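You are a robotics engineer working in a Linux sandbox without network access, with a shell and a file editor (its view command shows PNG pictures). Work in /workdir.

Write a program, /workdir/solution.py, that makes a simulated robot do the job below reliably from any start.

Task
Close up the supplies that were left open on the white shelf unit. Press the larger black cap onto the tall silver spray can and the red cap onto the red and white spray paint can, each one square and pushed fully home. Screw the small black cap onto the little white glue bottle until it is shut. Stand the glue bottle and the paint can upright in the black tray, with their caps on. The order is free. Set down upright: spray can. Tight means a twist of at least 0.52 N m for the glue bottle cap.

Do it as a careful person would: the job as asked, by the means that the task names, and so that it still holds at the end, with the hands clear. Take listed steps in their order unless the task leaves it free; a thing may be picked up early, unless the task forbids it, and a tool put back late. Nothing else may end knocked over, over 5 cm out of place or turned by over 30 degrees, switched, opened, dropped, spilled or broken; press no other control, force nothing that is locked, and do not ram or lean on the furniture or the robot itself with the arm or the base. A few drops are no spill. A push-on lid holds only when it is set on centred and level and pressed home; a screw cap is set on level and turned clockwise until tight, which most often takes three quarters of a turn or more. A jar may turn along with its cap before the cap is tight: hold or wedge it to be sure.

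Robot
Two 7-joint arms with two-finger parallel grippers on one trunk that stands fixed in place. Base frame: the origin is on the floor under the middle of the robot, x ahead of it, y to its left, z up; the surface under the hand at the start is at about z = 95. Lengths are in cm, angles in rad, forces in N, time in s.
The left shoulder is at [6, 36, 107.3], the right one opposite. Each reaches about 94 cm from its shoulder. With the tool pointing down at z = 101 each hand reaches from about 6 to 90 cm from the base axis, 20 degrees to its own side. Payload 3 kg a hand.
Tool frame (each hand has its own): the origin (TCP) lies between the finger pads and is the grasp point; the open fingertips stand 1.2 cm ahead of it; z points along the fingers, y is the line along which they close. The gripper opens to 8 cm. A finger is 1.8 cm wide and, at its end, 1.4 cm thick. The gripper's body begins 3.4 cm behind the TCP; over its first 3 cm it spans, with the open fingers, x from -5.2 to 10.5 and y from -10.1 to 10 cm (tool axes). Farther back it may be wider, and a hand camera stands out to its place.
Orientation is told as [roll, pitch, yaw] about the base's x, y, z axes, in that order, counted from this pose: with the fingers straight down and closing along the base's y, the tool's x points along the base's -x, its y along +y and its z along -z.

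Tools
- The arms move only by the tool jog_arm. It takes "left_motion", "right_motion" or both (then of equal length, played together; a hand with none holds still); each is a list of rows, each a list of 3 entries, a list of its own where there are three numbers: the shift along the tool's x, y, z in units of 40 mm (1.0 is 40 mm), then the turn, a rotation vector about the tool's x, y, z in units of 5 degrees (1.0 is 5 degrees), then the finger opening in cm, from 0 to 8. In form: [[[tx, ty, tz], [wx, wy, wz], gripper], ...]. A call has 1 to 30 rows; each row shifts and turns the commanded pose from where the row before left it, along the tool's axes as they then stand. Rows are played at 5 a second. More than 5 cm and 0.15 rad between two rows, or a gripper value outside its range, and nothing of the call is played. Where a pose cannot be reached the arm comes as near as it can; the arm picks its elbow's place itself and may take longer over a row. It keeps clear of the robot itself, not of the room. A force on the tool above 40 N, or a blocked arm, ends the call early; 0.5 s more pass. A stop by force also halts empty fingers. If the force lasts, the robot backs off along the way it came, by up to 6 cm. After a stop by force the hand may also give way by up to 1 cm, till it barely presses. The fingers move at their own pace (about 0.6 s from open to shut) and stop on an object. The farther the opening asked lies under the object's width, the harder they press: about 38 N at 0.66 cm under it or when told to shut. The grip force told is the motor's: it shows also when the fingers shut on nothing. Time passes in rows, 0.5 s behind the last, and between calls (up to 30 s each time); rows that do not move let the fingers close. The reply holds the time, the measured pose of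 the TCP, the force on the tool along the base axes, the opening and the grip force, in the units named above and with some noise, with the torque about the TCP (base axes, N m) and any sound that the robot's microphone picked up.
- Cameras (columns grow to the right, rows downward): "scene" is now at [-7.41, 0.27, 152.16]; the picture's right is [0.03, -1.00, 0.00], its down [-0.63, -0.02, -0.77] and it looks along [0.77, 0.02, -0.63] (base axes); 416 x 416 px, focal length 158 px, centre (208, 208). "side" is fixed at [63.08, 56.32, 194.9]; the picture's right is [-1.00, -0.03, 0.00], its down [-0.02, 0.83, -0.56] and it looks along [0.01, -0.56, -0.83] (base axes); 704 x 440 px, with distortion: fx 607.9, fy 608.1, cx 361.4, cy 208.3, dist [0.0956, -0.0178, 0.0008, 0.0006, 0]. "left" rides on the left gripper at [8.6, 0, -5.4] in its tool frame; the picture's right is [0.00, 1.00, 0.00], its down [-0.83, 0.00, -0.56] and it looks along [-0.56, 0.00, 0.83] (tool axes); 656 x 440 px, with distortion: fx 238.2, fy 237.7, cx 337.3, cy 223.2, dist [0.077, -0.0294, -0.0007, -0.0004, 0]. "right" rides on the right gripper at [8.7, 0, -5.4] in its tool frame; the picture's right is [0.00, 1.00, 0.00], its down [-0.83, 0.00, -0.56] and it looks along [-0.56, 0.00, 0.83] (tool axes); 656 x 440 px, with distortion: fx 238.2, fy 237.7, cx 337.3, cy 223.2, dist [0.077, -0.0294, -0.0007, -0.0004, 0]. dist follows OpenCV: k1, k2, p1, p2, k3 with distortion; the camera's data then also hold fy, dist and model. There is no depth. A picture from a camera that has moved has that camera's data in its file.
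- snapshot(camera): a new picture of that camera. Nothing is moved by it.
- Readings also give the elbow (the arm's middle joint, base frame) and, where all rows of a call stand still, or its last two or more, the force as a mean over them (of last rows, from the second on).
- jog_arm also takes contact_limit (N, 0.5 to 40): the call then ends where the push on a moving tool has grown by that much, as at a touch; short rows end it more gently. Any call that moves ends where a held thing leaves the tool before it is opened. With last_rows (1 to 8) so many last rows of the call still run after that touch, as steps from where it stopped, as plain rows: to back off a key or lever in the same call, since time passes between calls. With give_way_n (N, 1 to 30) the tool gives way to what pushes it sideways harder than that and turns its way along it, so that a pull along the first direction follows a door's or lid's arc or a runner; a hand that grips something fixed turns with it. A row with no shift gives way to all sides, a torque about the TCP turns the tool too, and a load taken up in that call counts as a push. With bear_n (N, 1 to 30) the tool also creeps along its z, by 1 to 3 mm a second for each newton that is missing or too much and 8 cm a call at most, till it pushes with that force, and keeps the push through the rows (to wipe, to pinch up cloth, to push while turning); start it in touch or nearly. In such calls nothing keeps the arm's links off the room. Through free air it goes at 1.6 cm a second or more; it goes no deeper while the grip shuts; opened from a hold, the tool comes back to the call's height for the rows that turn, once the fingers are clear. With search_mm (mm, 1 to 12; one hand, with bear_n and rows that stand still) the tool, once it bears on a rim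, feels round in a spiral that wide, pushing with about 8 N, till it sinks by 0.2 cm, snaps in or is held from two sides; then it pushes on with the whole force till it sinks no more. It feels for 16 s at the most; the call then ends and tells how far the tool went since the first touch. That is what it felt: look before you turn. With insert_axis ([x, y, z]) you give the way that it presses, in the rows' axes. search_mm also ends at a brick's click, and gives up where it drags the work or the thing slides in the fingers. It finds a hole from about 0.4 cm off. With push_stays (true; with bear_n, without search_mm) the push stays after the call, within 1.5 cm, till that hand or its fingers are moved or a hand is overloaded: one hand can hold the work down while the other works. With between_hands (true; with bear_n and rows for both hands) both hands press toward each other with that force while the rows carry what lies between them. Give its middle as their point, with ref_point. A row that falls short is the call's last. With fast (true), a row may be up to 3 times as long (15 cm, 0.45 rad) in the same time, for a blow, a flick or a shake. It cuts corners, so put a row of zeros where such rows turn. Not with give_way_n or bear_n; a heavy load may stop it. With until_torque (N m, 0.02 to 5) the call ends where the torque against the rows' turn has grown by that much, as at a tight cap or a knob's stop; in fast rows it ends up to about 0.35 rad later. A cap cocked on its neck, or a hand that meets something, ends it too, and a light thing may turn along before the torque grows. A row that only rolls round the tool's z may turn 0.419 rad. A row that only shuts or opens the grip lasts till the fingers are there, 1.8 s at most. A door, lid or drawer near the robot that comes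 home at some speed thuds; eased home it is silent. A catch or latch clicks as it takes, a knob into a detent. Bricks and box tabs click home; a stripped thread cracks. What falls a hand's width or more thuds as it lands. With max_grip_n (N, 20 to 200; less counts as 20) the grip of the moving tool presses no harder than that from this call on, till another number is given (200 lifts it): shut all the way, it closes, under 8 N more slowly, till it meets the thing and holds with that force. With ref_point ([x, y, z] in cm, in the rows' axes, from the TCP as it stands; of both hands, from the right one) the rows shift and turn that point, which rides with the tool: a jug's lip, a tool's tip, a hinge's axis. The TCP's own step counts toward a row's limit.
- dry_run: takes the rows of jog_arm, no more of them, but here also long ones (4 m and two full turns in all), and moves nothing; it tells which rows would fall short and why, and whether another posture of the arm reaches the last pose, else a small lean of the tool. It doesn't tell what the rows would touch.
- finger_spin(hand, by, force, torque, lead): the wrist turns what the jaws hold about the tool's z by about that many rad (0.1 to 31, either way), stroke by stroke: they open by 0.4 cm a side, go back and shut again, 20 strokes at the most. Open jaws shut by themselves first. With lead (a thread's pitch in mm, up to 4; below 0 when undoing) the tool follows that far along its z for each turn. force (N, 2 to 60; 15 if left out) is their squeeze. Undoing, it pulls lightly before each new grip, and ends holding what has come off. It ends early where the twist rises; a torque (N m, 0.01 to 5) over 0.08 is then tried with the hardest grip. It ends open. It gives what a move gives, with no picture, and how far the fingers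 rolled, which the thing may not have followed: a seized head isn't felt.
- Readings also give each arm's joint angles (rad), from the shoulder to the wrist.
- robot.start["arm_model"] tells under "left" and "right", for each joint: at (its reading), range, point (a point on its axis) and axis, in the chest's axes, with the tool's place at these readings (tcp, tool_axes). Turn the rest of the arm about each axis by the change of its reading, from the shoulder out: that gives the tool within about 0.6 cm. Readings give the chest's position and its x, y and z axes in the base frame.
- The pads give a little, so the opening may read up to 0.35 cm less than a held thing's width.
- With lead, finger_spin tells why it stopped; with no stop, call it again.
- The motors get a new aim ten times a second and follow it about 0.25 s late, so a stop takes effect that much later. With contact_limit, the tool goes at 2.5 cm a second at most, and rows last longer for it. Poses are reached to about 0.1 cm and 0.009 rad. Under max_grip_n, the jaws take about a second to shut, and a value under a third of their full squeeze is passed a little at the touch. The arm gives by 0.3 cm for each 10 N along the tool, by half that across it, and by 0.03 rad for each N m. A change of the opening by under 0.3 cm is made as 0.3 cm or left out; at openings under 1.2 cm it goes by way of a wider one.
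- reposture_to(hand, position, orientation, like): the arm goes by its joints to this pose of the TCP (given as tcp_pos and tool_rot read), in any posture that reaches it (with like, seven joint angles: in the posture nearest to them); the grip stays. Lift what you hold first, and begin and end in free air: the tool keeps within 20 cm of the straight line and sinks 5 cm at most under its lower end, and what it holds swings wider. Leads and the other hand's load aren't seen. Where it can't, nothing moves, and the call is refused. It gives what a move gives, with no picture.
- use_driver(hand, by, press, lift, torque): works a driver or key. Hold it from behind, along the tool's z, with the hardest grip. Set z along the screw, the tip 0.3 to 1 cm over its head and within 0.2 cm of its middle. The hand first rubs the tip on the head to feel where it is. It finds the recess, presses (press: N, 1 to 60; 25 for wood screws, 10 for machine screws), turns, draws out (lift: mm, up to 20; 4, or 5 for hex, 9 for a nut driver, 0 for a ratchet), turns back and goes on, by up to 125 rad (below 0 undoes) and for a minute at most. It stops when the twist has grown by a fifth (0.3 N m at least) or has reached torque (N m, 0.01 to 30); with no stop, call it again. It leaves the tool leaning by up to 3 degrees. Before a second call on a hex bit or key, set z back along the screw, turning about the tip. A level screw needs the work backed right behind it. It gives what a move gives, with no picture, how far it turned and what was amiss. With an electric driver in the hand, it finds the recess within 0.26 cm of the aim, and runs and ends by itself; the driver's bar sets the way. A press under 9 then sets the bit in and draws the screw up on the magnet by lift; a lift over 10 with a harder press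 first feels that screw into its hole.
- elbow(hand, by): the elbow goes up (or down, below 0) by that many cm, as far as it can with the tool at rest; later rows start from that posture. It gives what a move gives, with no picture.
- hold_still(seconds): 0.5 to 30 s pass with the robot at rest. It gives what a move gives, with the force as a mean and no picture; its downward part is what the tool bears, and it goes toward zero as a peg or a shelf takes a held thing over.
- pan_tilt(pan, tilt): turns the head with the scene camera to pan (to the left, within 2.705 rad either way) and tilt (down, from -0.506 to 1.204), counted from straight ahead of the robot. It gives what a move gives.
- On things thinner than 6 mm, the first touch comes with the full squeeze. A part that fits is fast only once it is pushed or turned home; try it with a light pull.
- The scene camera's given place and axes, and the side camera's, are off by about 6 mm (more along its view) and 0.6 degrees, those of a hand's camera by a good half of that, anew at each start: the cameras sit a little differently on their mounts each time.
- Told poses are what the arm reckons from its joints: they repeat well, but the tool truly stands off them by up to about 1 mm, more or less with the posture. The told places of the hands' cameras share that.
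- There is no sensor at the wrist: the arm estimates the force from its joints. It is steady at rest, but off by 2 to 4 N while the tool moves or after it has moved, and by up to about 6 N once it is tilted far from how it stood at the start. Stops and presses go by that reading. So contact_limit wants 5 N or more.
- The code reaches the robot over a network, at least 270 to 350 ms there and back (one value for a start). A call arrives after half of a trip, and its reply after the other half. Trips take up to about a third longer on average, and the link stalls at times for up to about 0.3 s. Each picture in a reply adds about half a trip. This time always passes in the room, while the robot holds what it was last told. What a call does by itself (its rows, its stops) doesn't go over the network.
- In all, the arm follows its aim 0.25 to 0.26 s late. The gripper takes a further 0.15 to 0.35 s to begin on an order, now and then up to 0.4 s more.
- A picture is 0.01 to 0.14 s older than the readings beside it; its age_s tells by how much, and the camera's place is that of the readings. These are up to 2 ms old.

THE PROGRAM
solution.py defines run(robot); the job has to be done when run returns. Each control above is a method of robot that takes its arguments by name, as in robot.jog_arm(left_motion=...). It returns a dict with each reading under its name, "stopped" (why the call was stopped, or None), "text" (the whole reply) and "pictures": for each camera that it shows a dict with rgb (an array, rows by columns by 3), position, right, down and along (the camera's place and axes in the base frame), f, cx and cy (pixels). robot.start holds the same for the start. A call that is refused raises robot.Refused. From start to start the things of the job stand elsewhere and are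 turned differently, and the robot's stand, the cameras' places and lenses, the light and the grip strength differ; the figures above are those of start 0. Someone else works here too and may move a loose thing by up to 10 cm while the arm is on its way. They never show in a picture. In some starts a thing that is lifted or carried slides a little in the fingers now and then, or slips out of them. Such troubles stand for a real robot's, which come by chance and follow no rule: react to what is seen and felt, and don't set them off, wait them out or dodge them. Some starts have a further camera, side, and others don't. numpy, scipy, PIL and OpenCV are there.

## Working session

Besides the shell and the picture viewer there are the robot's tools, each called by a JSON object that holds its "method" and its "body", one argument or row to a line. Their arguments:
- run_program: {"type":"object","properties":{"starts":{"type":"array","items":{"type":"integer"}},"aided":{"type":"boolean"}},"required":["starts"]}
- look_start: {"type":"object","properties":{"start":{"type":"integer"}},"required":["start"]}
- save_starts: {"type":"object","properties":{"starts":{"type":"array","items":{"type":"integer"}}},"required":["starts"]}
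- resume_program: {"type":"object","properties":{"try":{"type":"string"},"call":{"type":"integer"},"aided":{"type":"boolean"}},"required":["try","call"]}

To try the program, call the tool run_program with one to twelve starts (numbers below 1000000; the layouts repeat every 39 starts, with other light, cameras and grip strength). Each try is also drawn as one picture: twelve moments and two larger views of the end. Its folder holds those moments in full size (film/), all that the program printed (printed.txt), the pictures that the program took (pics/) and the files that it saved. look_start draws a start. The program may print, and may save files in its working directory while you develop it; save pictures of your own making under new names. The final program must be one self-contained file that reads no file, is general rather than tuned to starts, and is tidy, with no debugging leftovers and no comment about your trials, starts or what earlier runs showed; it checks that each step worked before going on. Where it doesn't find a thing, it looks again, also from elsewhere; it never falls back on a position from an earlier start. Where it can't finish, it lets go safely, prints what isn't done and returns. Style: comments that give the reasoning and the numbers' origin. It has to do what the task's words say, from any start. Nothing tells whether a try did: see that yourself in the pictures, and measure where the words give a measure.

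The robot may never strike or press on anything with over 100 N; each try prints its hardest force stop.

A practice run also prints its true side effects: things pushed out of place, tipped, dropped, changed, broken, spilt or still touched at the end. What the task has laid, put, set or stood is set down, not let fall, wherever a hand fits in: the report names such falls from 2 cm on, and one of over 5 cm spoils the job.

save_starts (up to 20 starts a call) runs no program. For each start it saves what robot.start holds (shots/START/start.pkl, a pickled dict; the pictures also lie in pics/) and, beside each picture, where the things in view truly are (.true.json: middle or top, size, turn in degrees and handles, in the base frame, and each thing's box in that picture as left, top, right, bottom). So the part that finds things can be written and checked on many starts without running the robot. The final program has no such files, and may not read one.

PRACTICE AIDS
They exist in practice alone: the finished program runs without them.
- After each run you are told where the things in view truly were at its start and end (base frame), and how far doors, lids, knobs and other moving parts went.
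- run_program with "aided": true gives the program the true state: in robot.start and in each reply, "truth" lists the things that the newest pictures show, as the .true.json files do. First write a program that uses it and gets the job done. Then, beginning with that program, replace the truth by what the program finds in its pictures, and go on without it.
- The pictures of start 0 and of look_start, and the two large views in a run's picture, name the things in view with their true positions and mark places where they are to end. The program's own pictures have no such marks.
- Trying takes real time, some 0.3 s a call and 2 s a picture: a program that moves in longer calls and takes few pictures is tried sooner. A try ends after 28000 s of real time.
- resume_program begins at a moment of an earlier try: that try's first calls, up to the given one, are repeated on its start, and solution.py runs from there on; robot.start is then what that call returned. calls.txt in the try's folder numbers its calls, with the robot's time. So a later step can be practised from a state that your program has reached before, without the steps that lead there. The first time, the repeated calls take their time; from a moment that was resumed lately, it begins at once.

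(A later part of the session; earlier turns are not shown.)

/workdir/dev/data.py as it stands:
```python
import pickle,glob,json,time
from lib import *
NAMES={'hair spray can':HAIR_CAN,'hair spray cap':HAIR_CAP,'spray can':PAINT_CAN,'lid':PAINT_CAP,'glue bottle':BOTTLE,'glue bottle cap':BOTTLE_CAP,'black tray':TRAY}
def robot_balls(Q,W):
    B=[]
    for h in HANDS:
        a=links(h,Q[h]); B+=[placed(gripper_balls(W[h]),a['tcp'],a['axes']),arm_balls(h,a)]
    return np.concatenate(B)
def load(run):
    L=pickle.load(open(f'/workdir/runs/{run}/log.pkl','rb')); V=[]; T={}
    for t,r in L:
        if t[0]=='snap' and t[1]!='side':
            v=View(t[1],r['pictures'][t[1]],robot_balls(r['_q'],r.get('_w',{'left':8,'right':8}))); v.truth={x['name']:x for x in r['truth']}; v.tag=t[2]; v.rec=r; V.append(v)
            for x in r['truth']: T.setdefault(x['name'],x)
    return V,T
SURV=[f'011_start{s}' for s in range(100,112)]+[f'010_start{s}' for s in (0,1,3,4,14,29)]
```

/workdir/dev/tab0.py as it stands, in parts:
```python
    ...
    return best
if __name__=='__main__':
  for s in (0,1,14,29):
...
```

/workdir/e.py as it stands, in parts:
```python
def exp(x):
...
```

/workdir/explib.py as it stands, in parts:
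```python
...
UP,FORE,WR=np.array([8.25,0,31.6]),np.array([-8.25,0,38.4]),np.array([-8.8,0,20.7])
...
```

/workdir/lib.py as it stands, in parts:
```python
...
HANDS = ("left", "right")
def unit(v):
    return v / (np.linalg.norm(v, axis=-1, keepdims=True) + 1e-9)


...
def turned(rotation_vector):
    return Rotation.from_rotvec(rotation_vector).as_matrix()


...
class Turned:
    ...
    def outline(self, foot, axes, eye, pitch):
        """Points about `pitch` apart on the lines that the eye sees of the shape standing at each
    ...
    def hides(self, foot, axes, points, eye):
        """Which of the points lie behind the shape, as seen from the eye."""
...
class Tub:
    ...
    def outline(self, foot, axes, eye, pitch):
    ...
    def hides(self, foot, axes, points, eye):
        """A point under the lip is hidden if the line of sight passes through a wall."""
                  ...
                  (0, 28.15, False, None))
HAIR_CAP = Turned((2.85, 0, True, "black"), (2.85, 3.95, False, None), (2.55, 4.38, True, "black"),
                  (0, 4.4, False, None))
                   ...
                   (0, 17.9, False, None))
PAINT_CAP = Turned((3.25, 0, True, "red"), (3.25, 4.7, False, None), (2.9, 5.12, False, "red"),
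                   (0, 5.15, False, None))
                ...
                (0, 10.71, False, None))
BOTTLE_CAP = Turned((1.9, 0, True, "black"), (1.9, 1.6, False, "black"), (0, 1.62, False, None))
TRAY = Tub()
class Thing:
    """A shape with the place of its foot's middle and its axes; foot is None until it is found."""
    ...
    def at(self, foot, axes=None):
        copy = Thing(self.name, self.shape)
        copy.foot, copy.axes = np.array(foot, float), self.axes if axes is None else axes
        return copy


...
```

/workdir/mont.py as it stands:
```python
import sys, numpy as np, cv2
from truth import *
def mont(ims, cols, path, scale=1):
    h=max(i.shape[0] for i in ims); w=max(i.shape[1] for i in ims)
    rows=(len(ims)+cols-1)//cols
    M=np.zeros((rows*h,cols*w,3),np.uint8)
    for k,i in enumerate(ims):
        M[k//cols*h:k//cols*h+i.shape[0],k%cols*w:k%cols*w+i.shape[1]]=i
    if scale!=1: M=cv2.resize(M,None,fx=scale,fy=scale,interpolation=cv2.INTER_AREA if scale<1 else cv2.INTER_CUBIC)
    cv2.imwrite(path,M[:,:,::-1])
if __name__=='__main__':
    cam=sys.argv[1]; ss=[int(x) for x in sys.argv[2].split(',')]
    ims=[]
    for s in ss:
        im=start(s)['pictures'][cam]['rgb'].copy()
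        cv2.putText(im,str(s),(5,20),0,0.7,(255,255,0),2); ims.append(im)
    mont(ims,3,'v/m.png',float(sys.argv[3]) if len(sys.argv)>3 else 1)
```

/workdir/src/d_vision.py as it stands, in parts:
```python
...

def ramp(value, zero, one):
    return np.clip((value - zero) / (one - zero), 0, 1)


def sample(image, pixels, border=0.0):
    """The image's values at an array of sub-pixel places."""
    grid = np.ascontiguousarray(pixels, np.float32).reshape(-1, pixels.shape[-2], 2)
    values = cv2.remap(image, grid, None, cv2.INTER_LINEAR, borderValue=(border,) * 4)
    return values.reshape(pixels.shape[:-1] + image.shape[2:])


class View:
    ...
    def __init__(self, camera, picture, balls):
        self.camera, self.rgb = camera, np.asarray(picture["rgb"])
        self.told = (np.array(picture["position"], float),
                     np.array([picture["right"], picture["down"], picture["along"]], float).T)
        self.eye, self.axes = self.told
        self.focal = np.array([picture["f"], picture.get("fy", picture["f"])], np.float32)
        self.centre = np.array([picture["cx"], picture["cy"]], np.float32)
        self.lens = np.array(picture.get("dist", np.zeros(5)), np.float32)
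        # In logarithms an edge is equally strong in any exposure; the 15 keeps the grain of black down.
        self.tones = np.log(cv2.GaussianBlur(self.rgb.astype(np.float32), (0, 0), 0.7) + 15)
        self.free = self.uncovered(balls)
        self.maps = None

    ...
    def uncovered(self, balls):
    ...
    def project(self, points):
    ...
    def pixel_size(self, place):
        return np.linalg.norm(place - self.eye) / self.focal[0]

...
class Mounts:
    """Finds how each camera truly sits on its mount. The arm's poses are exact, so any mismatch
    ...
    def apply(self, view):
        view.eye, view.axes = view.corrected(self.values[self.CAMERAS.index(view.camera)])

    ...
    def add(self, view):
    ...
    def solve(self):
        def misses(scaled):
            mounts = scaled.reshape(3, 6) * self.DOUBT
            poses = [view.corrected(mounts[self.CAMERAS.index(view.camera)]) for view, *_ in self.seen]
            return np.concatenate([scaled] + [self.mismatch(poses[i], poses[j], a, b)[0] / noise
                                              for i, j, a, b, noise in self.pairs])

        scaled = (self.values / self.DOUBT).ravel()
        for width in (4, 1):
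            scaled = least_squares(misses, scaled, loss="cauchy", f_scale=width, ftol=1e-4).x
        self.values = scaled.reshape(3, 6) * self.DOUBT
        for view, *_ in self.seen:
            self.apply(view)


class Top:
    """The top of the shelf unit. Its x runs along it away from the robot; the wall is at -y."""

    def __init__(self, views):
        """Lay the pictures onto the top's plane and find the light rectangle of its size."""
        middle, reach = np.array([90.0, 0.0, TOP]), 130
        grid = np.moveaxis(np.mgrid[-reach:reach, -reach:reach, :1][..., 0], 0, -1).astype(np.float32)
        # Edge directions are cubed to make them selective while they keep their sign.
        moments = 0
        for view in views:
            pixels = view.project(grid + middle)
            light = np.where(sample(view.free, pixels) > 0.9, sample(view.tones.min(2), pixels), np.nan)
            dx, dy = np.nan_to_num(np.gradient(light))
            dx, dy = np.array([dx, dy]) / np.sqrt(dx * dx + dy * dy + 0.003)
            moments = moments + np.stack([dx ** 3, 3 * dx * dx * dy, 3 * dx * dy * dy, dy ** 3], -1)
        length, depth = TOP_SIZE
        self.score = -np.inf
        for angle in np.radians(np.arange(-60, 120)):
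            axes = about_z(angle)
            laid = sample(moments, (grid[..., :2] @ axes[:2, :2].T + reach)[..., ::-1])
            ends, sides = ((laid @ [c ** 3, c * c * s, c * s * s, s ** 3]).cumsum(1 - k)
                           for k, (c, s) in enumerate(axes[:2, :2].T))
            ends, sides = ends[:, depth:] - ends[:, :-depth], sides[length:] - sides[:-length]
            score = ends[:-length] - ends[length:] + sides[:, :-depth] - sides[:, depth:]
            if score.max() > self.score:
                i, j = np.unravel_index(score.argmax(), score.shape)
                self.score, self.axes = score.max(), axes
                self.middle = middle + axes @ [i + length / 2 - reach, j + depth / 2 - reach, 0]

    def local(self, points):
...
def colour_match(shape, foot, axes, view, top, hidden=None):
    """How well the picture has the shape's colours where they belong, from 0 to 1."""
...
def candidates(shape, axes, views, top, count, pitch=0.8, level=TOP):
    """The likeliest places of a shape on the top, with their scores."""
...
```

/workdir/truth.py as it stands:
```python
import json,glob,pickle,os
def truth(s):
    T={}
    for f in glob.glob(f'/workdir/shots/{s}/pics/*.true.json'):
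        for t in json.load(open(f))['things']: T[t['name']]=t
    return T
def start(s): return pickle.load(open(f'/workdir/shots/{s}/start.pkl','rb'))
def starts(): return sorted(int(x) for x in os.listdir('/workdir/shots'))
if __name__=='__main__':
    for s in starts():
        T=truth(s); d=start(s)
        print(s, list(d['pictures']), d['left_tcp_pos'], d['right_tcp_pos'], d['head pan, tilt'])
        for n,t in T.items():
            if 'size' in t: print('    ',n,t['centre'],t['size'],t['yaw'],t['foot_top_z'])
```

View /workdir/v/m.png

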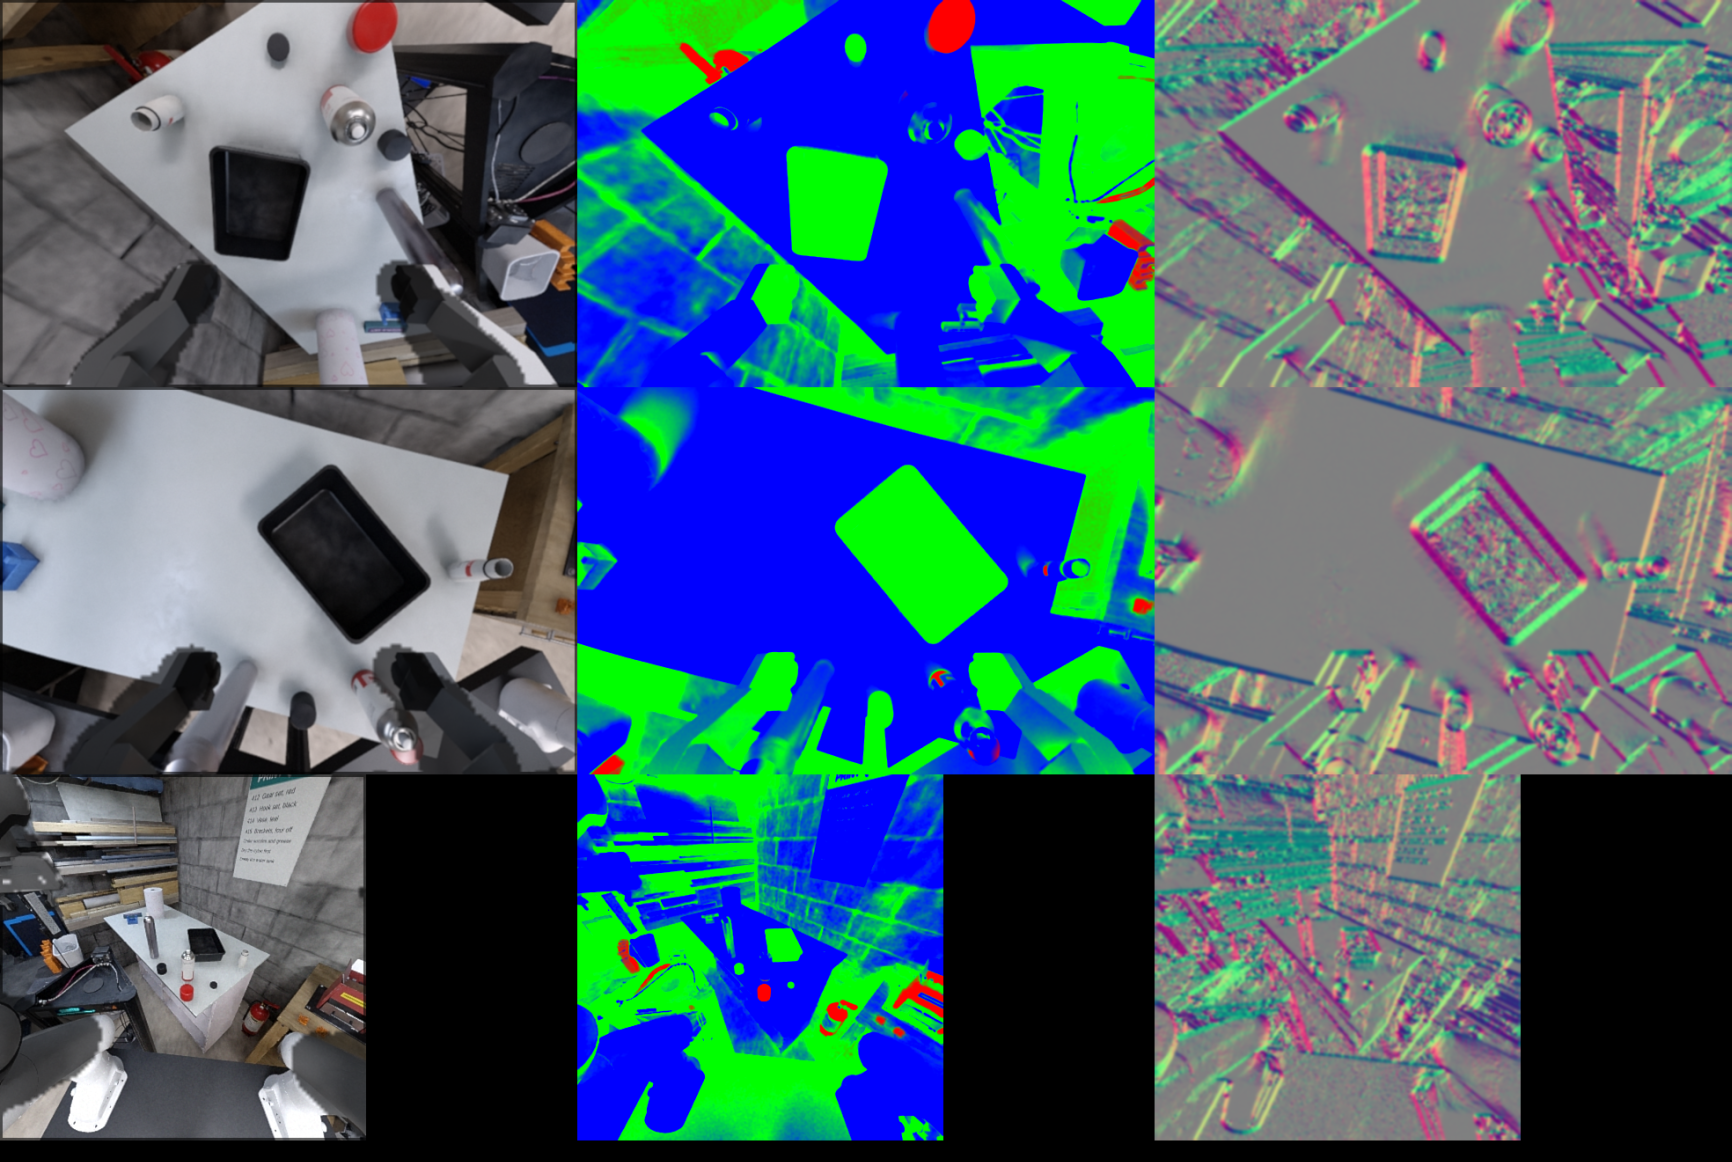

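```bash
cd /workdir && cat >> src/d_vision.py <<'E'
# What a fit may change, as the doubt about each shift (cm) and each turn (rad) in base axes.
STANDING = np.array([3.0, 3.0, 0, 0, 0, 0])
LYING = np.array([3.0, 3.0, 0, 0, 0, 0.5])


def hidden_by(things, eye):
    return lambda points: np.any([t.shape.hides(t.foot, t.axes, points, eye) for t in things], 0)


def edge_search(thing, view, others, reach):
    """Look `reach` pixels to both sides of each visible outline point. Gives the offsets looked at,
    the edge strength there, and by how many pixels each shift and turn would move the point."""
    pitch = max(0.3, 4 * view.pixel_size(thing.foot + thing.axes[:, 2] * thing.shape.height))
    points, tangents, shown = thing.shape.outline(thing.foot, thing.axes, view.eye, pitch)
    points, tangents = points[shown], tangents[shown]
    shown = ~hidden_by([thing], view.eye)(points)
    whole = shown.sum()
    shown &= (sample(view.free, view.project(points)) > 0.99) & ~hidden_by(others, view.eye)(points)
    if shown.sum() < 6:
        return None
    points, tangents = points[shown], tangents[shown]
    pixels = view.project(points)
    along = unit(view.project(points + 0.05 * tangents) - pixels)
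    across = along[:, ::-1] * [1, -1]
    offsets = np.arange(-reach - 1, reach + 1.1, 0.5)
    line = pixels[:, None] + offsets[:, None] * across[:, None]
    tones = sum(sample(view.tones, line + k * along[:, None]) for k in (-1.5, 0, 1.5)) / 3
    strength = np.linalg.norm(tones[:, 2:] - tones[:, :-2], axis=-1)
    shift = np.stack([((view.project(points + 0.1 * e) - pixels) * across).sum(1) / 0.1 for e in np.eye(3)], 1)
    return offsets[1:-1], strength, np.c_[shift, np.cross(points - thing.foot, shift)], shown.sum() / whole


def nearest_edges(offsets, strength, width):
    """Offset and trust of the edge that best answers each point, nearer ones preferred."""
    left, mid, right = strength[:, :-2], strength[:, 1:-1], strength[:, 2:]
    # An edge of 4 % a pixel stands well out of the grain and of soft shadows.
    trust = ((mid >= left) & (mid > right)) * mid ** 2 / (mid ** 2 + 0.04 ** 2)
    pick = (np.arange(len(mid)), (trust * mid ** 0.5 * np.exp(-0.5 * (offsets[1:-1] / width) ** 2)).argmax(1))
    bend = np.maximum(2 * mid[pick] - left[pick] - right[pick], 1e-6)
    return offsets[1:-1][pick[1]] + np.clip(0.25 * (right[pick] - left[pick]) / bend, -0.25, 0.25), trust[pick]


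def fit(thing, views, others, top, doubt=STANDING, reach=0.8):
    """Move a thing's outline onto the edges in the pictures, first by trying all shifts within
    `reach`, then by least squares. The copy that is returned has `match`, the share of its outline
    and colour that was confirmed, and `shown`, in how many whole views' worth it could be seen."""
    thing = thing.at(thing.foot)
    steps = np.linspace(-reach, reach, 17)
    shifts = np.stack(np.meshgrid(steps, steps, [0.0]), -1).reshape(-1, 3)
    votes = -0.01 * np.linalg.norm(shifts, axis=1)
    for view in views:
        pixels = int(min(1.5 * reach / view.pixel_size(thing.foot + thing.axes[:, 2] * thing.shape.height), 30))
        found = edge_search(thing, view, others, pixels + 2)
        if found:
            offsets, strength, moves, _ = found
            strength = strength / (strength.max(1, keepdims=True) + 0.05)
            index = np.clip(np.round((moves[:, :3] @ shifts.T - offsets[0]) * 2), 0, len(offsets) - 1)
            votes += np.take_along_axis(strength, index.astype(int), 1).sum(0)
    thing.foot += shifts[votes.argmax()]

    done = np.zeros(6)
    for width in (2.5, 1.8, 1.3, 1.0):
        found = [(view, edge_search(thing, view, others, 5)) for view in views]
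        found = [(view, *nearest_edges(*f[:2], width), *f[2:]) for view, f in found if f]
        if not found:
            thing.match = thing.shown = 0.0
            return thing
        miss, trust, moves = (np.concatenate([f[k] for f in found]) for k in (1, 2, 3))
        moves, change = moves * doubt, np.zeros(6)
        for _ in range(4):
            weight = trust / (1 + ((miss - moves @ change) / width) ** 2) ** 2
            change = np.linalg.solve(moves.T @ (moves * weight[:, None]) + np.eye(6), moves.T @ (weight * miss) - done)
        done += change
        thing.foot += (change * doubt)[:3]
        thing.axes = turned((change * doubt)[3:]) @ thing.axes
    shares = np.array([f[4] for f in found])
    matches = [np.mean(trust * np.exp(-0.5 * (miss / 1.0) ** 2))
               * colour_match(thing.shape, thing.foot, thing.axes, view, top, hidden_by(others, view.eye))
               for view, miss, trust, _, _ in found]
    thing.shown, thing.match = shares.sum(), shares @ matches / (shares.sum() + 0.1)
    return thing


E
cat src/[a-z]_*.py > lib.py
cat > dev/t2.py <<'E'
from data import *
import sys
for run in SURV:
    V,T=load(run); top=Top(V[:3]); M=Mounts()
    for v in V: M.add(v)
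    M.solve(); pickle.dump(M.values,open(f'/workdir/runs/{run}/mounts.pkl','wb')); t=time.time(); out=[]
    W=[v for v in V if v.camera!='scene']
    for n,s in NAMES.items():
        if s is TRAY: continue
        c=candidates(s,np.eye(3),W[2:],top,4)
        f=[fit(Thing(n,s).at(b),W,[],top) for a,b in c]
        e=[np.linalg.norm(x.foot[:2]-T[n]['centre'][:2]) if n in T else 99 for x in f]; k=int(np.argmin(e))
        out.append(f"{k} e{e[k]*10:.1f} m{f[k].match:.2f}/{max(x.match for x,d in zip(f,e) if d>1.5) if max(e)>1.5 else 0:.2f} s{f[k].shown:.0f}")
    print(run[4:],' | '.join(out),round(time.time()-t))
E
python3 dev/t2.py
```

```text
start100 0 e0.8 m0.55/0.28 s8 | 0 e2.9 m0.49/0.39 s10 | 0 e1.5 m0.37/0.23 s10 | 0 e2.4 m0.46/0.06 s9 | 0 e0.3 m0.43/0.24 s9 | 0 e0.9 m0.56/0.46 s9 6
start101 0 e0.9 m0.49/0.36 s9 | 0 e0.4 m0.53/0.40 s10 | 0 e0.8 m0.41/0.20 s10 | 0 e1.8 m0.47/0.06 s10 | 0 e1.3 m0.48/0.17 s9 | 0 e0.5 m0.54/0.53 s9 6
start102 0 e0.5 m0.54/0.49 s8 | 0 e1.4 m0.31/0.36 s10 | 0 e0.8 m0.45/0.20 s10 | 0 e1.2 m0.47/0.09 s10 | 0 e1.0 m0.43/0.23 s10 | 0 e1.2 m0.63/0.51 s10 6
start103 0 e0.7 m0.61/0.44 s7 | 0 e0.6 m0.46/0.38 s10 | 0 e0.8 m0.50/0.22 s10 | 0 e1.4 m0.52/0.07 s10 | 0 e0.8 m0.51/0.24 s10 | 0 e0.3 m0.68/0.43 s10 6
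start104 0 e1.5 m0.51/0.36 s9 | 0 e3.5 m0.48/0.48 s10 | 0 e1.3 m0.42/0.24 s10 | 0 e2.3 m0.38/0.05 s10 | 0 e0.1 m0.44/0.23 s10 | 0 e1.4 m0.59/0.50 s10 6
start105 0 e1.2 m0.57/0.60 s10 | 0 e1.9 m0.59/0.41 s10 | 0 e0.7 m0.46/0.24 s10 | 0 e0.4 m0.52/0.07 s8 | 0 e0.6 m0.64/0.26 s10 | 0 e0.8 m0.61/0.55 s10 6
start106 0 e1.6 m0.51/0.35 s9 | 0 e1.7 m0.48/0.38 s10 | 0 e1.8 m0.40/0.20 s10 | 0 e2.6 m0.45/0.06 s9 | 0 e3.4 m0.48/0.23 s9 | 0 e1.5 m0.61/0.49 s10 6
start107 0 e0.3 m0.53/0.26 s8 | 0 e0.9 m0.51/0.35 s10 | 0 e0.9 m0.38/0.19 s8 | 0 e2.8 m0.50/0.07 s9 | 0 e1.7 m0.47/0.29 s7 | 0 e1.3 m0.61/0.40 s10 6
start108 0 e3.0 m0.51/0.28 s9 | 0 e1.5 m0.50/0.39 s10 | 0 e1.4 m0.42/0.22 s10 | 0 e1.3 m0.51/0.04 s8 | 0 e0.3 m0.45/0.31 s10 | 0 e2.0 m0.60/0.49 s9 6
start109 0 e1.1 m0.44/0.33 s7 | 0 e1.1 m0.42/0.36 s10 | 0 e1.9 m0.36/0.18 s10 | 0 e3.6 m0.46/0.09 s8 | 0 e1.5 m0.42/0.16 s10 | 0 e2.5 m0.54/0.50 s10 6
start110 0 e0.3 m0.60/0.31 s7 | 0 e1.4 m0.52/0.41 s10 | 0 e1.1 m0.46/0.21 s10 | 0 e0.9 m0.56/0.05 s8 | 0 e0.4 m0.57/0.25 s10 | 0 e0.6 m0.63/0.57 s9 6
start111 0 e2.3 m0.64/0.36 s9 | 0 e0.5 m0.63/0.38 s10 | 0 e0.6 m0.53/0.22 s10 | 0 e1.2 m0.59/0.07 s9 | 0 e3.2 m0.61/0.24 s9 | 0 e1.3 m0.75/0.49 s10 5
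start0 0 e2.0 m0.55/0.32 s11 | 0 e3.5 m0.46/0.35 s12 | 0 e1.7 m0.60/0.22 s12 | 0 e1.9 m0.49/0.08 s12 | 0 e0.9 m0.43/0.27 s11 | 0 e0.4 m0.62/0.54 s12 7
start1 0 e0.6 m0.59/0.35 s9 | 0 e1.9 m0.55/0.35 s12 | 0 e0.2 m0.50/0.22 s12 | 0 e1.4 m0.47/0.10 s11 | 0 e0.9 m0.53/0.23 s11 | 0 e1.0 m0.64/0.53 s12 7
start3 0 e0.6 m0.56/0.36 s11 | 0 e1.5 m0.35/0.36 s12 | 0 e0.4 m0.44/0.26 s11 | 0 e2.0 m0.47/0.05 s12 | 0 e1.8 m0.50/0.25 s11 | 0 e1.5 m0.56/0.49 s12 7
start4 0 e0.3 m0.54/0.56 s10 | 0 e2.0 m0.47/0.35 s12 | 0 e0.2 m0.40/0.20 s12 | 0 e2.5 m0.37/0.05 s11 | 0 e1.5 m0.48/0.18 s11 | 0 e1.9 m0.52/0.53 s12 7
start14 0 e0.4 m0.54/0.36 s10 | 0 e2.2 m0.49/0.36 s12 | 0 e1.7 m0.43/0.21 s11 | 0 e2.5 m0.43/0.05 s12 | 0 e0.8 m0.47/0.23 s11 | 0 e1.5 m0.62/0.54 s12 7
start29 0 e0.9 m0.59/0.36 s11 | 0 e3.2 m0.46/0.41 s12 | 0 e1.0 m0.42/0.21 s11 | 0 e0.6 m0.47/0.08 s11 | 0 e0.1 m0.47/0.28 s9 | 0 e0.6 m0.58/0.50 s10 7
```

```bash
cd /workdir && cat >> dev/data.py <<'E'
def loadcal(run):
    V,T=load(run); M=Mounts(); M.values=pickle.load(open(f'/workdir/runs/{run}/mounts.pkl','rb'))
    for v in V: M.apply(v)
    return V,T,Top(V[:3])
def draw(thing,v,others=(),size=290,edges=True):
    P,_,sh=thing.shape.outline(thing.foot,thing.axes,v.eye,max(.3,4*v.pixel_size(thing.foot+thing.axes[:,2]*thing.shape.height))); P=P[sh]
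    P=P[~hidden_by([thing]+list(others),v.eye)(P)]; uv=v.project(P); ok=sample(v.free,uv)>.99; uv=uv[ok]
    if len(uv)<3: return np.zeros((size,size,3),np.uint8)
    c=(uv.max(0)+uv.min(0))/2; s=size/((uv.max(0)-uv.min(0)).max()*1.15+8)
    A=np.array([[s,0,size/2-s*c[0]],[0,s,size/2-s*c[1]]]); im=cv2.warpAffine(v.rgb,A,(size,size),flags=cv2.INTER_CUBIC); im=(255*(im/255.)**.75).astype(np.uint8)
    for p in uv@A[:,:2].T+A[:,2]: cv2.circle(im,tuple(int(x*16) for x in p),20,(0,255,0),-1,cv2.LINE_AA,4)
    return im
E
cat > dev/t3.py <<'E'
from data import *
from mont import mont
ims=[]
for run,n in (('011_start104','hair spray cap'),('011_start109','lid'),('011_start109','glue bottle cap'),('011_start106','glue bottle')):
    V,T,top=loadcal(run); th=Thing(n,NAMES[n]).at(list(T[n]['centre'][:2])+[95])
    for i in (3,4,6,7,8,10): ims.append(draw(th,V[i]))
mont(ims,6,'v/m.png')
E
python3 dev/t3.py
```

```text
(no output)
```

View /workdir/v/m.png

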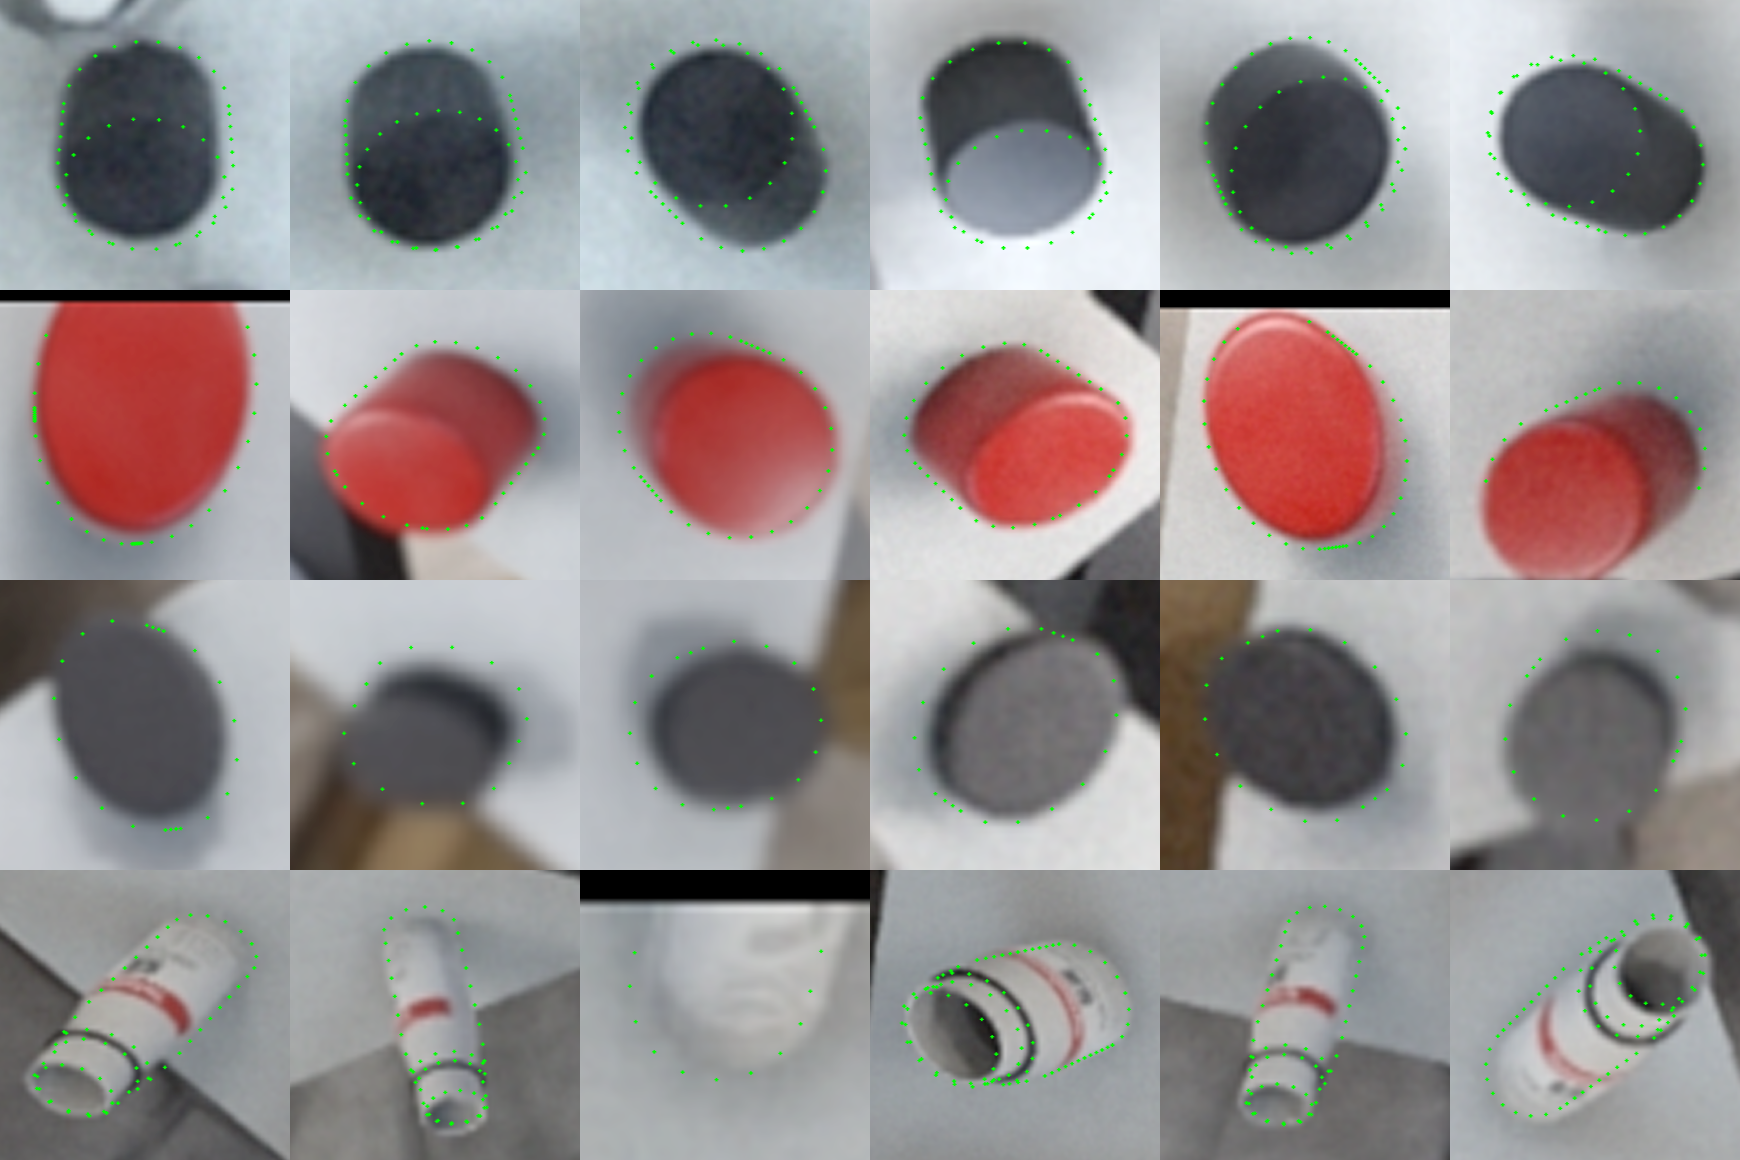

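```bash
cd /workdir && cat > dev/t4.py <<'E'
from data import *
def oracle(V,T,M0,freeobj=False,perview=False):
    th=[Thing(n,s).at(list(T[n]['centre'][:2])+[95]) for n,s in NAMES.items() if s is not TRAY and n in T]
    M=Mounts(); M.values=M0.copy(); W=[v for v in V if v.camera!='scene']; grow=np.zeros((2,6))
    for width in (2.5,2,1.5,1.2,1.0,1.0):
        for v in V: M.apply(v)
        J=[];r=[];w=[];vi=[];Jv=[]
        for k,v in enumerate(W):
            c=HANDS.index(v.camera)
            for j,t in enumerate(th):
                f=edge_search(t,v,[o for o in th if o is not t],5)
                if not f: continue
                miss,trust=nearest_edges(f[0],f[1],width); mv=f[2]
                A=np.zeros((len(miss),12)); rot=mv[:,3:]+np.cross(t.foot-v.eye,mv[:,:3])
                A[:,6*c:6*c+3]=-mv[:,:3]@v.axes; A[:,6*c+3:6*c+6]=-rot@v.axes
                J.append(A); r.append(miss); w.append(trust); vi.append(np.full(len(miss),k)); Jv.append(mv[:,:3])
        J,r,w,vi,Jv=map(np.concatenate,(J,r,w,vi,Jv)); x=np.zeros(12); P=np.diag(1/M.DOUBT[:2].ravel()**2)
        for _ in range(4):
            ww=w/(1+((r-J@x)/(1.5*width))**2)**2; x=np.linalg.solve(J.T@(J*ww[:,None])+P,J.T@(ww*r)-P@M.values[:2].ravel())
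        M.values[:2]+=x.reshape(2,6)
    res=r-J@x; pv=[]
    for k in range(len(W)):
        m=vi==k; pv.append(np.linalg.solve(Jv[m,:2].T@(Jv[m,:2]*ww[m,None])+np.eye(2),Jv[m,:2].T@(ww*res)[m]))
    return M.values,np.sqrt((ww*res**2).sum()/ww.sum()),np.array(pv)
if __name__=='__main__':
  for run in SURV:
    V,T,top=loadcal(run); M0=pickle.load(open(f'/workdir/runs/{run}/mounts.pkl','rb'))
    M1,rms,pv=oracle(V,T,M0); s=np.array([10]*3+[1000]*3)
    print(run[9:],((M1-M0)*s)[:2].round(1).tolist(),round(rms,2),'perview mm',np.linalg.norm(pv*10,axis=1).round(1).tolist())
E
python3 dev/t4.py
```

```text
100 [[0.6, -0.9, 0.4, -0.6, -1.5, 1.9], [-1.1, -0.5, 1.9, 1.7, 0.5, 0.9]] 0.81 perview mm [0.4, 0.3, 0.2, 0.1, 0.4, 0.3, 0.3, 0.2, 0.4, 0.6]
101 [[0.2, -1.6, 1.1, -1.2, -0.2, 1.4], [-1.2, -0.6, 2.2, 0.2, 3.4, 1.5]] 0.75 perview mm [0.6, 1.0, 0.3, 0.6, 0.2, 0.3, 0.4, 0.2, 0.2, 0.3]
102 [[-1.9, 0.1, -0.3, 3.0, 1.9, 0.7], [-0.6, 0.6, -1.4, 1.0, -0.3, -0.2]] 0.71 perview mm [0.1, 0.2, 0.3, 0.1, 0.2, 0.2, 0.7, 0.1, 0.1, 0.3]
103 [[-1.6, -0.4, -0.1, 0.9, 2.6, -3.3], [-0.5, -2.1, 0.7, -1.9, 0.5, 1.9]] 0.7 perview mm [0.3, 0.3, 0.1, 0.2, 0.2, 0.3, 0.3, 0.2, 0.4, 0.0]
104 [[0.0, 1.9, -4.5, 2.6, 1.9, -3.0], [-0.3, 0.8, -4.4, 0.1, 1.3, 0.1]] 0.71 perview mm [0.7, 0.1, 0.4, 0.8, 0.2, 0.1, 0.3, 0.1, 0.2, 0.1]
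105 [[-1.4, 1.2, -1.7, 1.7, 3.7, -1.8], [0.1, 0.9, -1.1, 2.2, 0.8, -0.6]] 0.67 perview mm [0.4, 0.4, 0.5, 0.6, 0.1, 0.4, 0.5, 0.4, 0.4, 0.5]
106 [[-4.0, -0.5, -1.2, 1.3, 9.5, -4.1], [1.4, -2.3, 1.0, -1.9, -4.2, 2.2]] 0.76 perview mm [0.7, 0.3, 0.4, 0.9, 0.2, 0.5, 0.5, 0.5, 0.5, 0.4]
107 [[1.2, 0.8, -0.5, 2.6, -2.2, -1.2], [-4.0, -0.5, 1.5, 0.1, 4.3, -0.9]] 0.76 perview mm [0.4, 0.6, 0.5, 0.7, 0.2, 0.4, 0.4, 0.4, 0.1, 0.4]
108 [[-4.5, 3.1, -2.6, 5.1, 6.1, -2.2], [-1.4, 0.4, -1.3, -0.3, 2.0, -2.7]] 0.73 perview mm [0.3, 0.1, 0.4, 0.8, 0.4, 0.4, 0.2, 0.2, 0.2, 0.1]
109 [[-0.3, -2.6, 1.3, -5.0, 0.7, 1.1], [0.8, 0.8, 3.8, 5.5, -3.3, 3.6]] 0.85 perview mm [0.4, 0.1, 0.3, 0.2, 0.7, 0.5, 0.4, 0.4, 0.3, 0.3]
110 [[0.7, 0.2, 0.4, 1.2, -0.8, -0.2], [0.4, 0.6, 0.0, 1.2, -0.8, -3.0]] 0.7 perview mm [0.1, 0.1, 0.2, 0.1, 0.1, 0.2, 0.4, 0.2, 0.2, 0.2]
111 [[-0.3, 0.7, 3.3, 2.1, -0.5, 3.1], [1.2, -1.3, 2.5, -1.2, -0.8, 1.5]] 0.66 perview mm [0.1, 0.2, 0.4, 0.2, 0.3, 0.2, 0.7, 0.1, 0.2, 0.3]
0 [[-3.4, 1.4, -2.7, 2.2, 6.9, -6.4], [-1.4, -0.3, -3.6, -0.9, 2.8, -4.2]] 0.69 perview mm [0.4, 0.6, 0.5, 0.5, 0.6, 0.3, 0.4, 0.7, 1.0, 0.4, 0.7, 0.3]
1 [[-1.4, 0.2, 0.1, 1.1, 2.6, -0.2], [0.0, -0.8, 0.4, 1.3, -0.1, 1.8]] 0.7 perview mm [0.3, 0.1, 0.2, 0.4, 0.1, 0.2, 0.1, 0.1, 0.4, 0.2, 0.3, 0.2]
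3 [[0.3, 0.8, -0.6, 1.6, -1.2, 3.0], [0.0, -1.0, -0.2, -0.0, -0.9, 4.8]] 0.71 perview mm [0.2, 0.2, 0.1, 0.2, 0.3, 0.2, 0.2, 0.3, 0.1, 0.3, 0.2, 0.4]
4 [[-0.7, -0.1, -0.8, 1.7, 2.1, -0.1], [-0.2, 0.5, 0.9, 3.5, 0.1, -1.3]] 0.78 perview mm [0.3, 0.2, 0.2, 0.3, 0.2, 0.2, 0.1, 0.2, 0.1, 0.1, 0.3, 0.1]
14 [[-0.5, 2.7, -0.5, 6.7, 0.1, -0.7], [1.6, -0.7, 1.3, 0.3, -4.8, -1.9]] 0.73 perview mm [0.3, 0.3, 0.1, 0.1, 0.5, 0.2, 0.4, 0.3, 0.6, 0.2, 0.3, 0.5]
29 [[0.1, 1.3, -0.5, 2.5, 0.8, 0.5], [-0.7, -0.4, -1.2, -0.3, 2.0, -0.4]] 0.77 perview mm [0.3, 0.2, 0.8, 0.8, 0.8, 0.4, 0.4, 0.1, 0.1, 0.1, 0.4, 0.5]
```

```bash
cd /workdir && cat > dev/t5.py <<'E'
from t4 import *
# radial residual per ring/flank, as function of gamma and pixel size
import collections
D=collections.defaultdict(list)
for run in SURV[::2]+['004']:
    if run=='004':
        V0,T,top=loadcal('010_start0'); V=V0+load('004_start0')[0]; M0=pickle.load(open(f'/workdir/runs/010_start0/mounts.pkl','rb'))
    else:
        V,T,top=loadcal(run); M0=pickle.load(open(f'/workdir/runs/{run}/mounts.pkl','rb'))
    M=Mounts(); M.values=oracle(V,T,M0)[0]; print(run,M.values[:2].round(4).tolist()) if run=='004' else 0
    th=[Thing(n,s).at(list(T[n]['centre'][:2])+[95]) for n,s in NAMES.items() if s is not TRAY and n in T]
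    for v in V:
        if v.camera=='scene': continue
        M.apply(v); I=v.rgb.astype(np.float32)/255
        ims=[cv2.GaussianBlur(I**g,(0,0),.7) for g in (1,1.6,2.2)]
        for t in th:
            if t.shape not in (HAIR_CAP,BOTTLE_CAP,PAINT_CAP): continue
            P,Tn,sh=t.shape.outline(t.foot,t.axes,v.eye,.3); P,Tn=P[sh],Tn[sh]
            ok=~hidden_by(th,v.eye)(P)&(sample(v.free,v.project(P))>.99)
            if ok.mean()<.6: continue
            P,Tn=P[ok],Tn[ok]; uv=v.project(P); al=unit(v.project(P+.05*Tn)-uv); ac=al[:,::-1]*[1,-1]
            ac*=np.sign(((uv-v.project(t.foot+UP*t.shape.height/2))*ac).sum(1))[:,None]
            off=np.arange(-4,4.1,.25); row=[]
            for im in ims:
                pr=sum(sample(im,uv[:,None]+off[:,None]*ac[:,None]+k*al[:,None]) for k in (-1,0,1)); s=np.linalg.norm(pr[:,4:]-pr[:,:-4],axis=-1)
                o=off[2:-2][s.argmax(1)]; good=(pr[:,-1,1]>2*pr[:,0,1]) if im is ims[0] else good
                row.append(o[good].mean() if good.sum()>10 else np.nan)
            D[t.name].append([v.pixel_size(t.foot)]+row)
for n,d in D.items():
    d=np.array(d); d=d[~np.isnan(d).any(1)]
    for k in (1,2,3):
        A=np.c_[1/d[:,0],np.ones(len(d))]; c=np.linalg.lstsq(A,d[:,k],rcond=None)[0]
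        print(n,k,'mean px',d[:,k].mean().round(2),'sd',d[:,k].std().round(2),'cm err, px bias',c.round(3),len(d),d[:,0].min().round(3))
E
python3 dev/t5.py
```

```text
004 [[-0.4483, -0.0783, -0.8932, 0.0077, 0.0006, -0.0003], [-0.2034, 0.3528, 0.4273, 0.0033, -0.0052, 0.0086]]
hair spray cap 1 mean px -0.39 sd 0.16 cm err, px bias [-0.033 -0.238] 110 0.094
hair spray cap 2 mean px -0.2 sd 0.15 cm err, px bias [-0.037 -0.035] 110 0.094
hair spray cap 3 mean px -0.06 sd 0.15 cm err, px bias [-0.036  0.107] 110 0.094
lid 1 mean px -0.69 sd 0.3 cm err, px bias [-0.077 -0.323] 102 0.095
lid 2 mean px -0.49 sd 0.28 cm err, px bias [-0.077 -0.129] 102 0.095
lid 3 mean px -0.37 sd 0.28 cm err, px bias [-0.072 -0.024] 102 0.095
glue bottle cap 1 mean px -0.47 sd 0.18 cm err, px bias [-0.023 -0.362] 104 0.086
glue bottle cap 2 mean px -0.3 sd 0.16 cm err, px bias [-0.018 -0.215] 104 0.086
glue bottle cap 3 mean px -0.15 sd 0.17 cm err, px bias [-0.023 -0.041] 104 0.086
```

```bash
cd /workdir && python3 - <<'E'
import re
p='src/d_vision.py'; s=open(p).read()
s=s.replace("""        self.free = self.uncovered(balls)
""","""        # A blurred edge keeps its place only in linear light, so exact fits undo the camera's gamma.
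        self.light = cv2.GaussianBlur((self.rgb.astype(np.float32) / 255) ** 2.2, (0, 0), 0.7)
        self.free = self.uncovered(balls)
""")
s=s.replace("""    tones = sum(sample(view.tones, line + k * along[:, None]) for k in (-1.5, 0, 1.5)) / 3
    strength = np.linalg.norm(tones[:, 2:] - tones[:, :-2], axis=-1)
""","""    light = sum(sample(view.light, line + k * along[:, None]) for k in (-1.5, 0, 1.5)) / 3
    strength = np.linalg.norm(np.diff(light[:, 1:] + light[:, :-1], axis=1) / (light.mean(1)[:, None] + 0.015), axis=-1)
""")
s=s.replace("# An edge of 4 % a pixel","# An edge of 8 % a pixel").replace("(mid ** 2 + 0.04 ** 2)","(mid ** 2 + 0.08 ** 2)").replace("keepdims=True) + 0.05)\n            index","keepdims=True) + 0.1)\n            index")
s=s.replace("""        for width in (4, 1):
            scaled = least_squares(misses, scaled, loss="cauchy", f_scale=width, ftol=1e-4).x
        self.values = scaled.reshape(3, 6) * self.DOUBT
        for view, *_ in self.seen:
            self.apply(view)
""","""        for width in (4, 1):
            result = least_squares(misses, scaled, loss="cauchy", f_scale=width, ftol=1e-4)
            scaled = result.x
        # The many pairs share their views' small errors, so they are trusted a third as far as they claim.
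        self.room = scaled, result.jac.T @ result.jac / ROOMDIV + np.eye(18)
        self.adopt(scaled)

    def adopt(self, scaled):
        self.values = scaled.reshape(3, 6) * self.DOUBT
        for view, *_ in self.seen:
            self.apply(view)

    def polish(self, things, views):
        \"\"\"Fit the mounts and the places of standing things together. Their known heights and sizes
        fix what the far features of the room leave loose, above all the shift along the view.\"\"\"
        size = 18 + 2 * len(things)
        for width in (2.5, 1.8, 1.3, 1.0, 1.0):
            rows, miss, trust = [], [], []
            for view, (k, thing) in itertools.product(views, enumerate(things)):
                found = edge_search(thing, view, [t for t in things if t is not thing], 5)
                if found:
                    c, shift = self.CAMERAS.index(view.camera), found[2][:, :3]
                    turn = found[2][:, 3:] + np.cross(thing.foot - view.eye, shift)
                    row = np.zeros((len(shift), size))
                    row[:, 6 * c:6 * c + 6] = -np.c_[shift @ view.axes, turn @ view.axes] * self.DOUBT[c]
                    row[:, 18 + 2 * k:20 + 2 * k] = shift[:, :2]
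                    for part, value in zip((rows, miss, trust), (row, *nearest_edges(*found[:2], width))):
                        part.append(value)
            scaled, known = (self.values / self.DOUBT).ravel(), 0.1 * np.eye(size)
            known[:18, :18] = self.room[1]
            off = np.r_[scaled - self.room[0], np.zeros(size - 18)]
            change = robust_step(*map(np.concatenate, (rows, miss, trust)), 1.5 * width, known, off)
            self.adopt(scaled + change[:18])
            for thing, shift in zip(things, change[18:].reshape(-1, 2)):
                thing.foot = thing.foot + [*shift, 0]
""")
s=s.replace("""        moves, change = moves * doubt, np.zeros(6)
        for _ in range(4):
            weight = trust / (1 + ((miss - moves @ change) / width) ** 2) ** 2
            change = np.linalg.solve(moves.T @ (moves * weight[:, None]) + np.eye(6), moves.T @ (weight * miss) - done)
""","""        change = robust_step(moves * doubt, miss, trust, width, np.eye(6), done)
""")
s=s.replace("def fit(thing,","""def robust_step(rows, miss, trust, width, known, off):
    \"\"\"Least squares for rows @ change = miss, deaf to misses far over `width`. The unknowns
    stand `off` from what was known before, with the inverse covariance `known`.\"\"\"
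    change = np.zeros(len(off))
    for _ in range(4):
        weight = trust / (1 + ((miss - rows @ change) / width) ** 2) ** 2
        change = np.linalg.solve(rows.T @ (rows * weight[:, None]) + known, rows.T @ (weight * miss) - known @ off)
    return change


def fit(thing,""")
s=s.replace("def ramp(","ROOMDIV = 9\n\n\ndef ramp(")
open(p,'w').write(s)
p='src/c_shapes.py'; s=open(p).read()
s=s.replace("(2.85, 0, True, \"black\"), (2.85, 3.95","(2.82, 0, True, \"black\"), (2.82, 3.95").replace("(3.25, 0, True, \"red\"), (3.25, 4.7","(3.2, 0, True, \"red\"), (3.2, 4.7").replace("(1.9, 0, True, \"black\"), (1.9, 1.6","(1.88, 0, True, \"black\"), (1.88, 1.6")
open(p,'w').write(s)
E
cat src/[a-z]_*.py > lib.py
cat > dev/t6.py <<'E'
from t4 import *
import lib
R={k:[] for k in ('told','sift',1,4,16,100)}; E={k:[] for k in R}
for run in SURV:
    V,T=load(run); M=Mounts()
    for v in V: M.add(v)
    lib.ROOMDIV=1; M.solve(); M0=M.values.copy(); room=M.room; M1=oracle(V,T,M0)[0]; pickle.dump(M1,open(f'/workdir/runs/{run}/oracle.pkl','wb'))
    def err(m):
        d=(m-M1)[:2]; return [np.r_[x[:3]+np.cross(x[3:],[0,0,15])]*10 for x in d]
    R['told']+=err(0*M0); R['sift']+=err(M0)
    for k in (1,4,16,100):
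        M.adopt(room[0]); M.room=(room[0],room[1]/k+np.eye(18))
        th=[Thing(n,s).at(list(T[n]['centre'][:2]+np.random.randn(2)*.1)+[95]) for n,s in NAMES.items() if s is not TRAY and n in T]
        t=time.time(); M.polish(th,[v for v in V if v.camera!='scene']); t=time.time()-t
        R[k]+=err(M.values); E[k]+=[(x.foot[:2]-T[x.name]['centre'][:2])*10 for x in th]
for k in R: print(k,'cam rms',np.sqrt((np.array(R[k])**2).mean(0)).round(2),'max',abs(np.array(R[k])).max(0).round(1),'mean',np.mean(R[k],0).round(2),'obj',np.sqrt((np.array(E[k])**2).mean(0)).round(2) if E[k] else '',np.mean(E[k],0).round(2) if E[k] else '',t)
E
python3 dev/t6.py
```

```text
told cam rms [2.64 2.05 5.32] max [ 5.6  4.2 11.3] mean [ 0.08 -0.02 -1.01] obj   0.5424280166625977
sift cam rms [1.08 1.06 1.86] max [3.6 2.1 4.7] mean [0.41 0.31 0.12] obj   0.5424280166625977
1 cam rms [0.72 0.51 0.83] max [2.2 1.3 1.7] mean [ 0.23  0.01 -0.12] obj [0.7  0.86] [-0.14 -0.05] 0.5424280166625977
4 cam rms [0.68 0.5  0.81] max [2.  1.6 1.8] mean [ 0.22 -0.04 -0.22] obj [0.73 0.87] [-0.17 -0.06] 0.5424280166625977
16 cam rms [0.65 0.5  0.79] max [1.9 1.6 1.8] mean [ 0.21 -0.07 -0.25] obj [0.73 0.87] [-0.17 -0.06] 0.5424280166625977
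100 cam rms [0.63 0.53 0.78] max [1.8 1.6 1.8] mean [ 0.21 -0.08 -0.26] obj [0.73 0.87] [-0.17 -0.06] 0.5424280166625977
```

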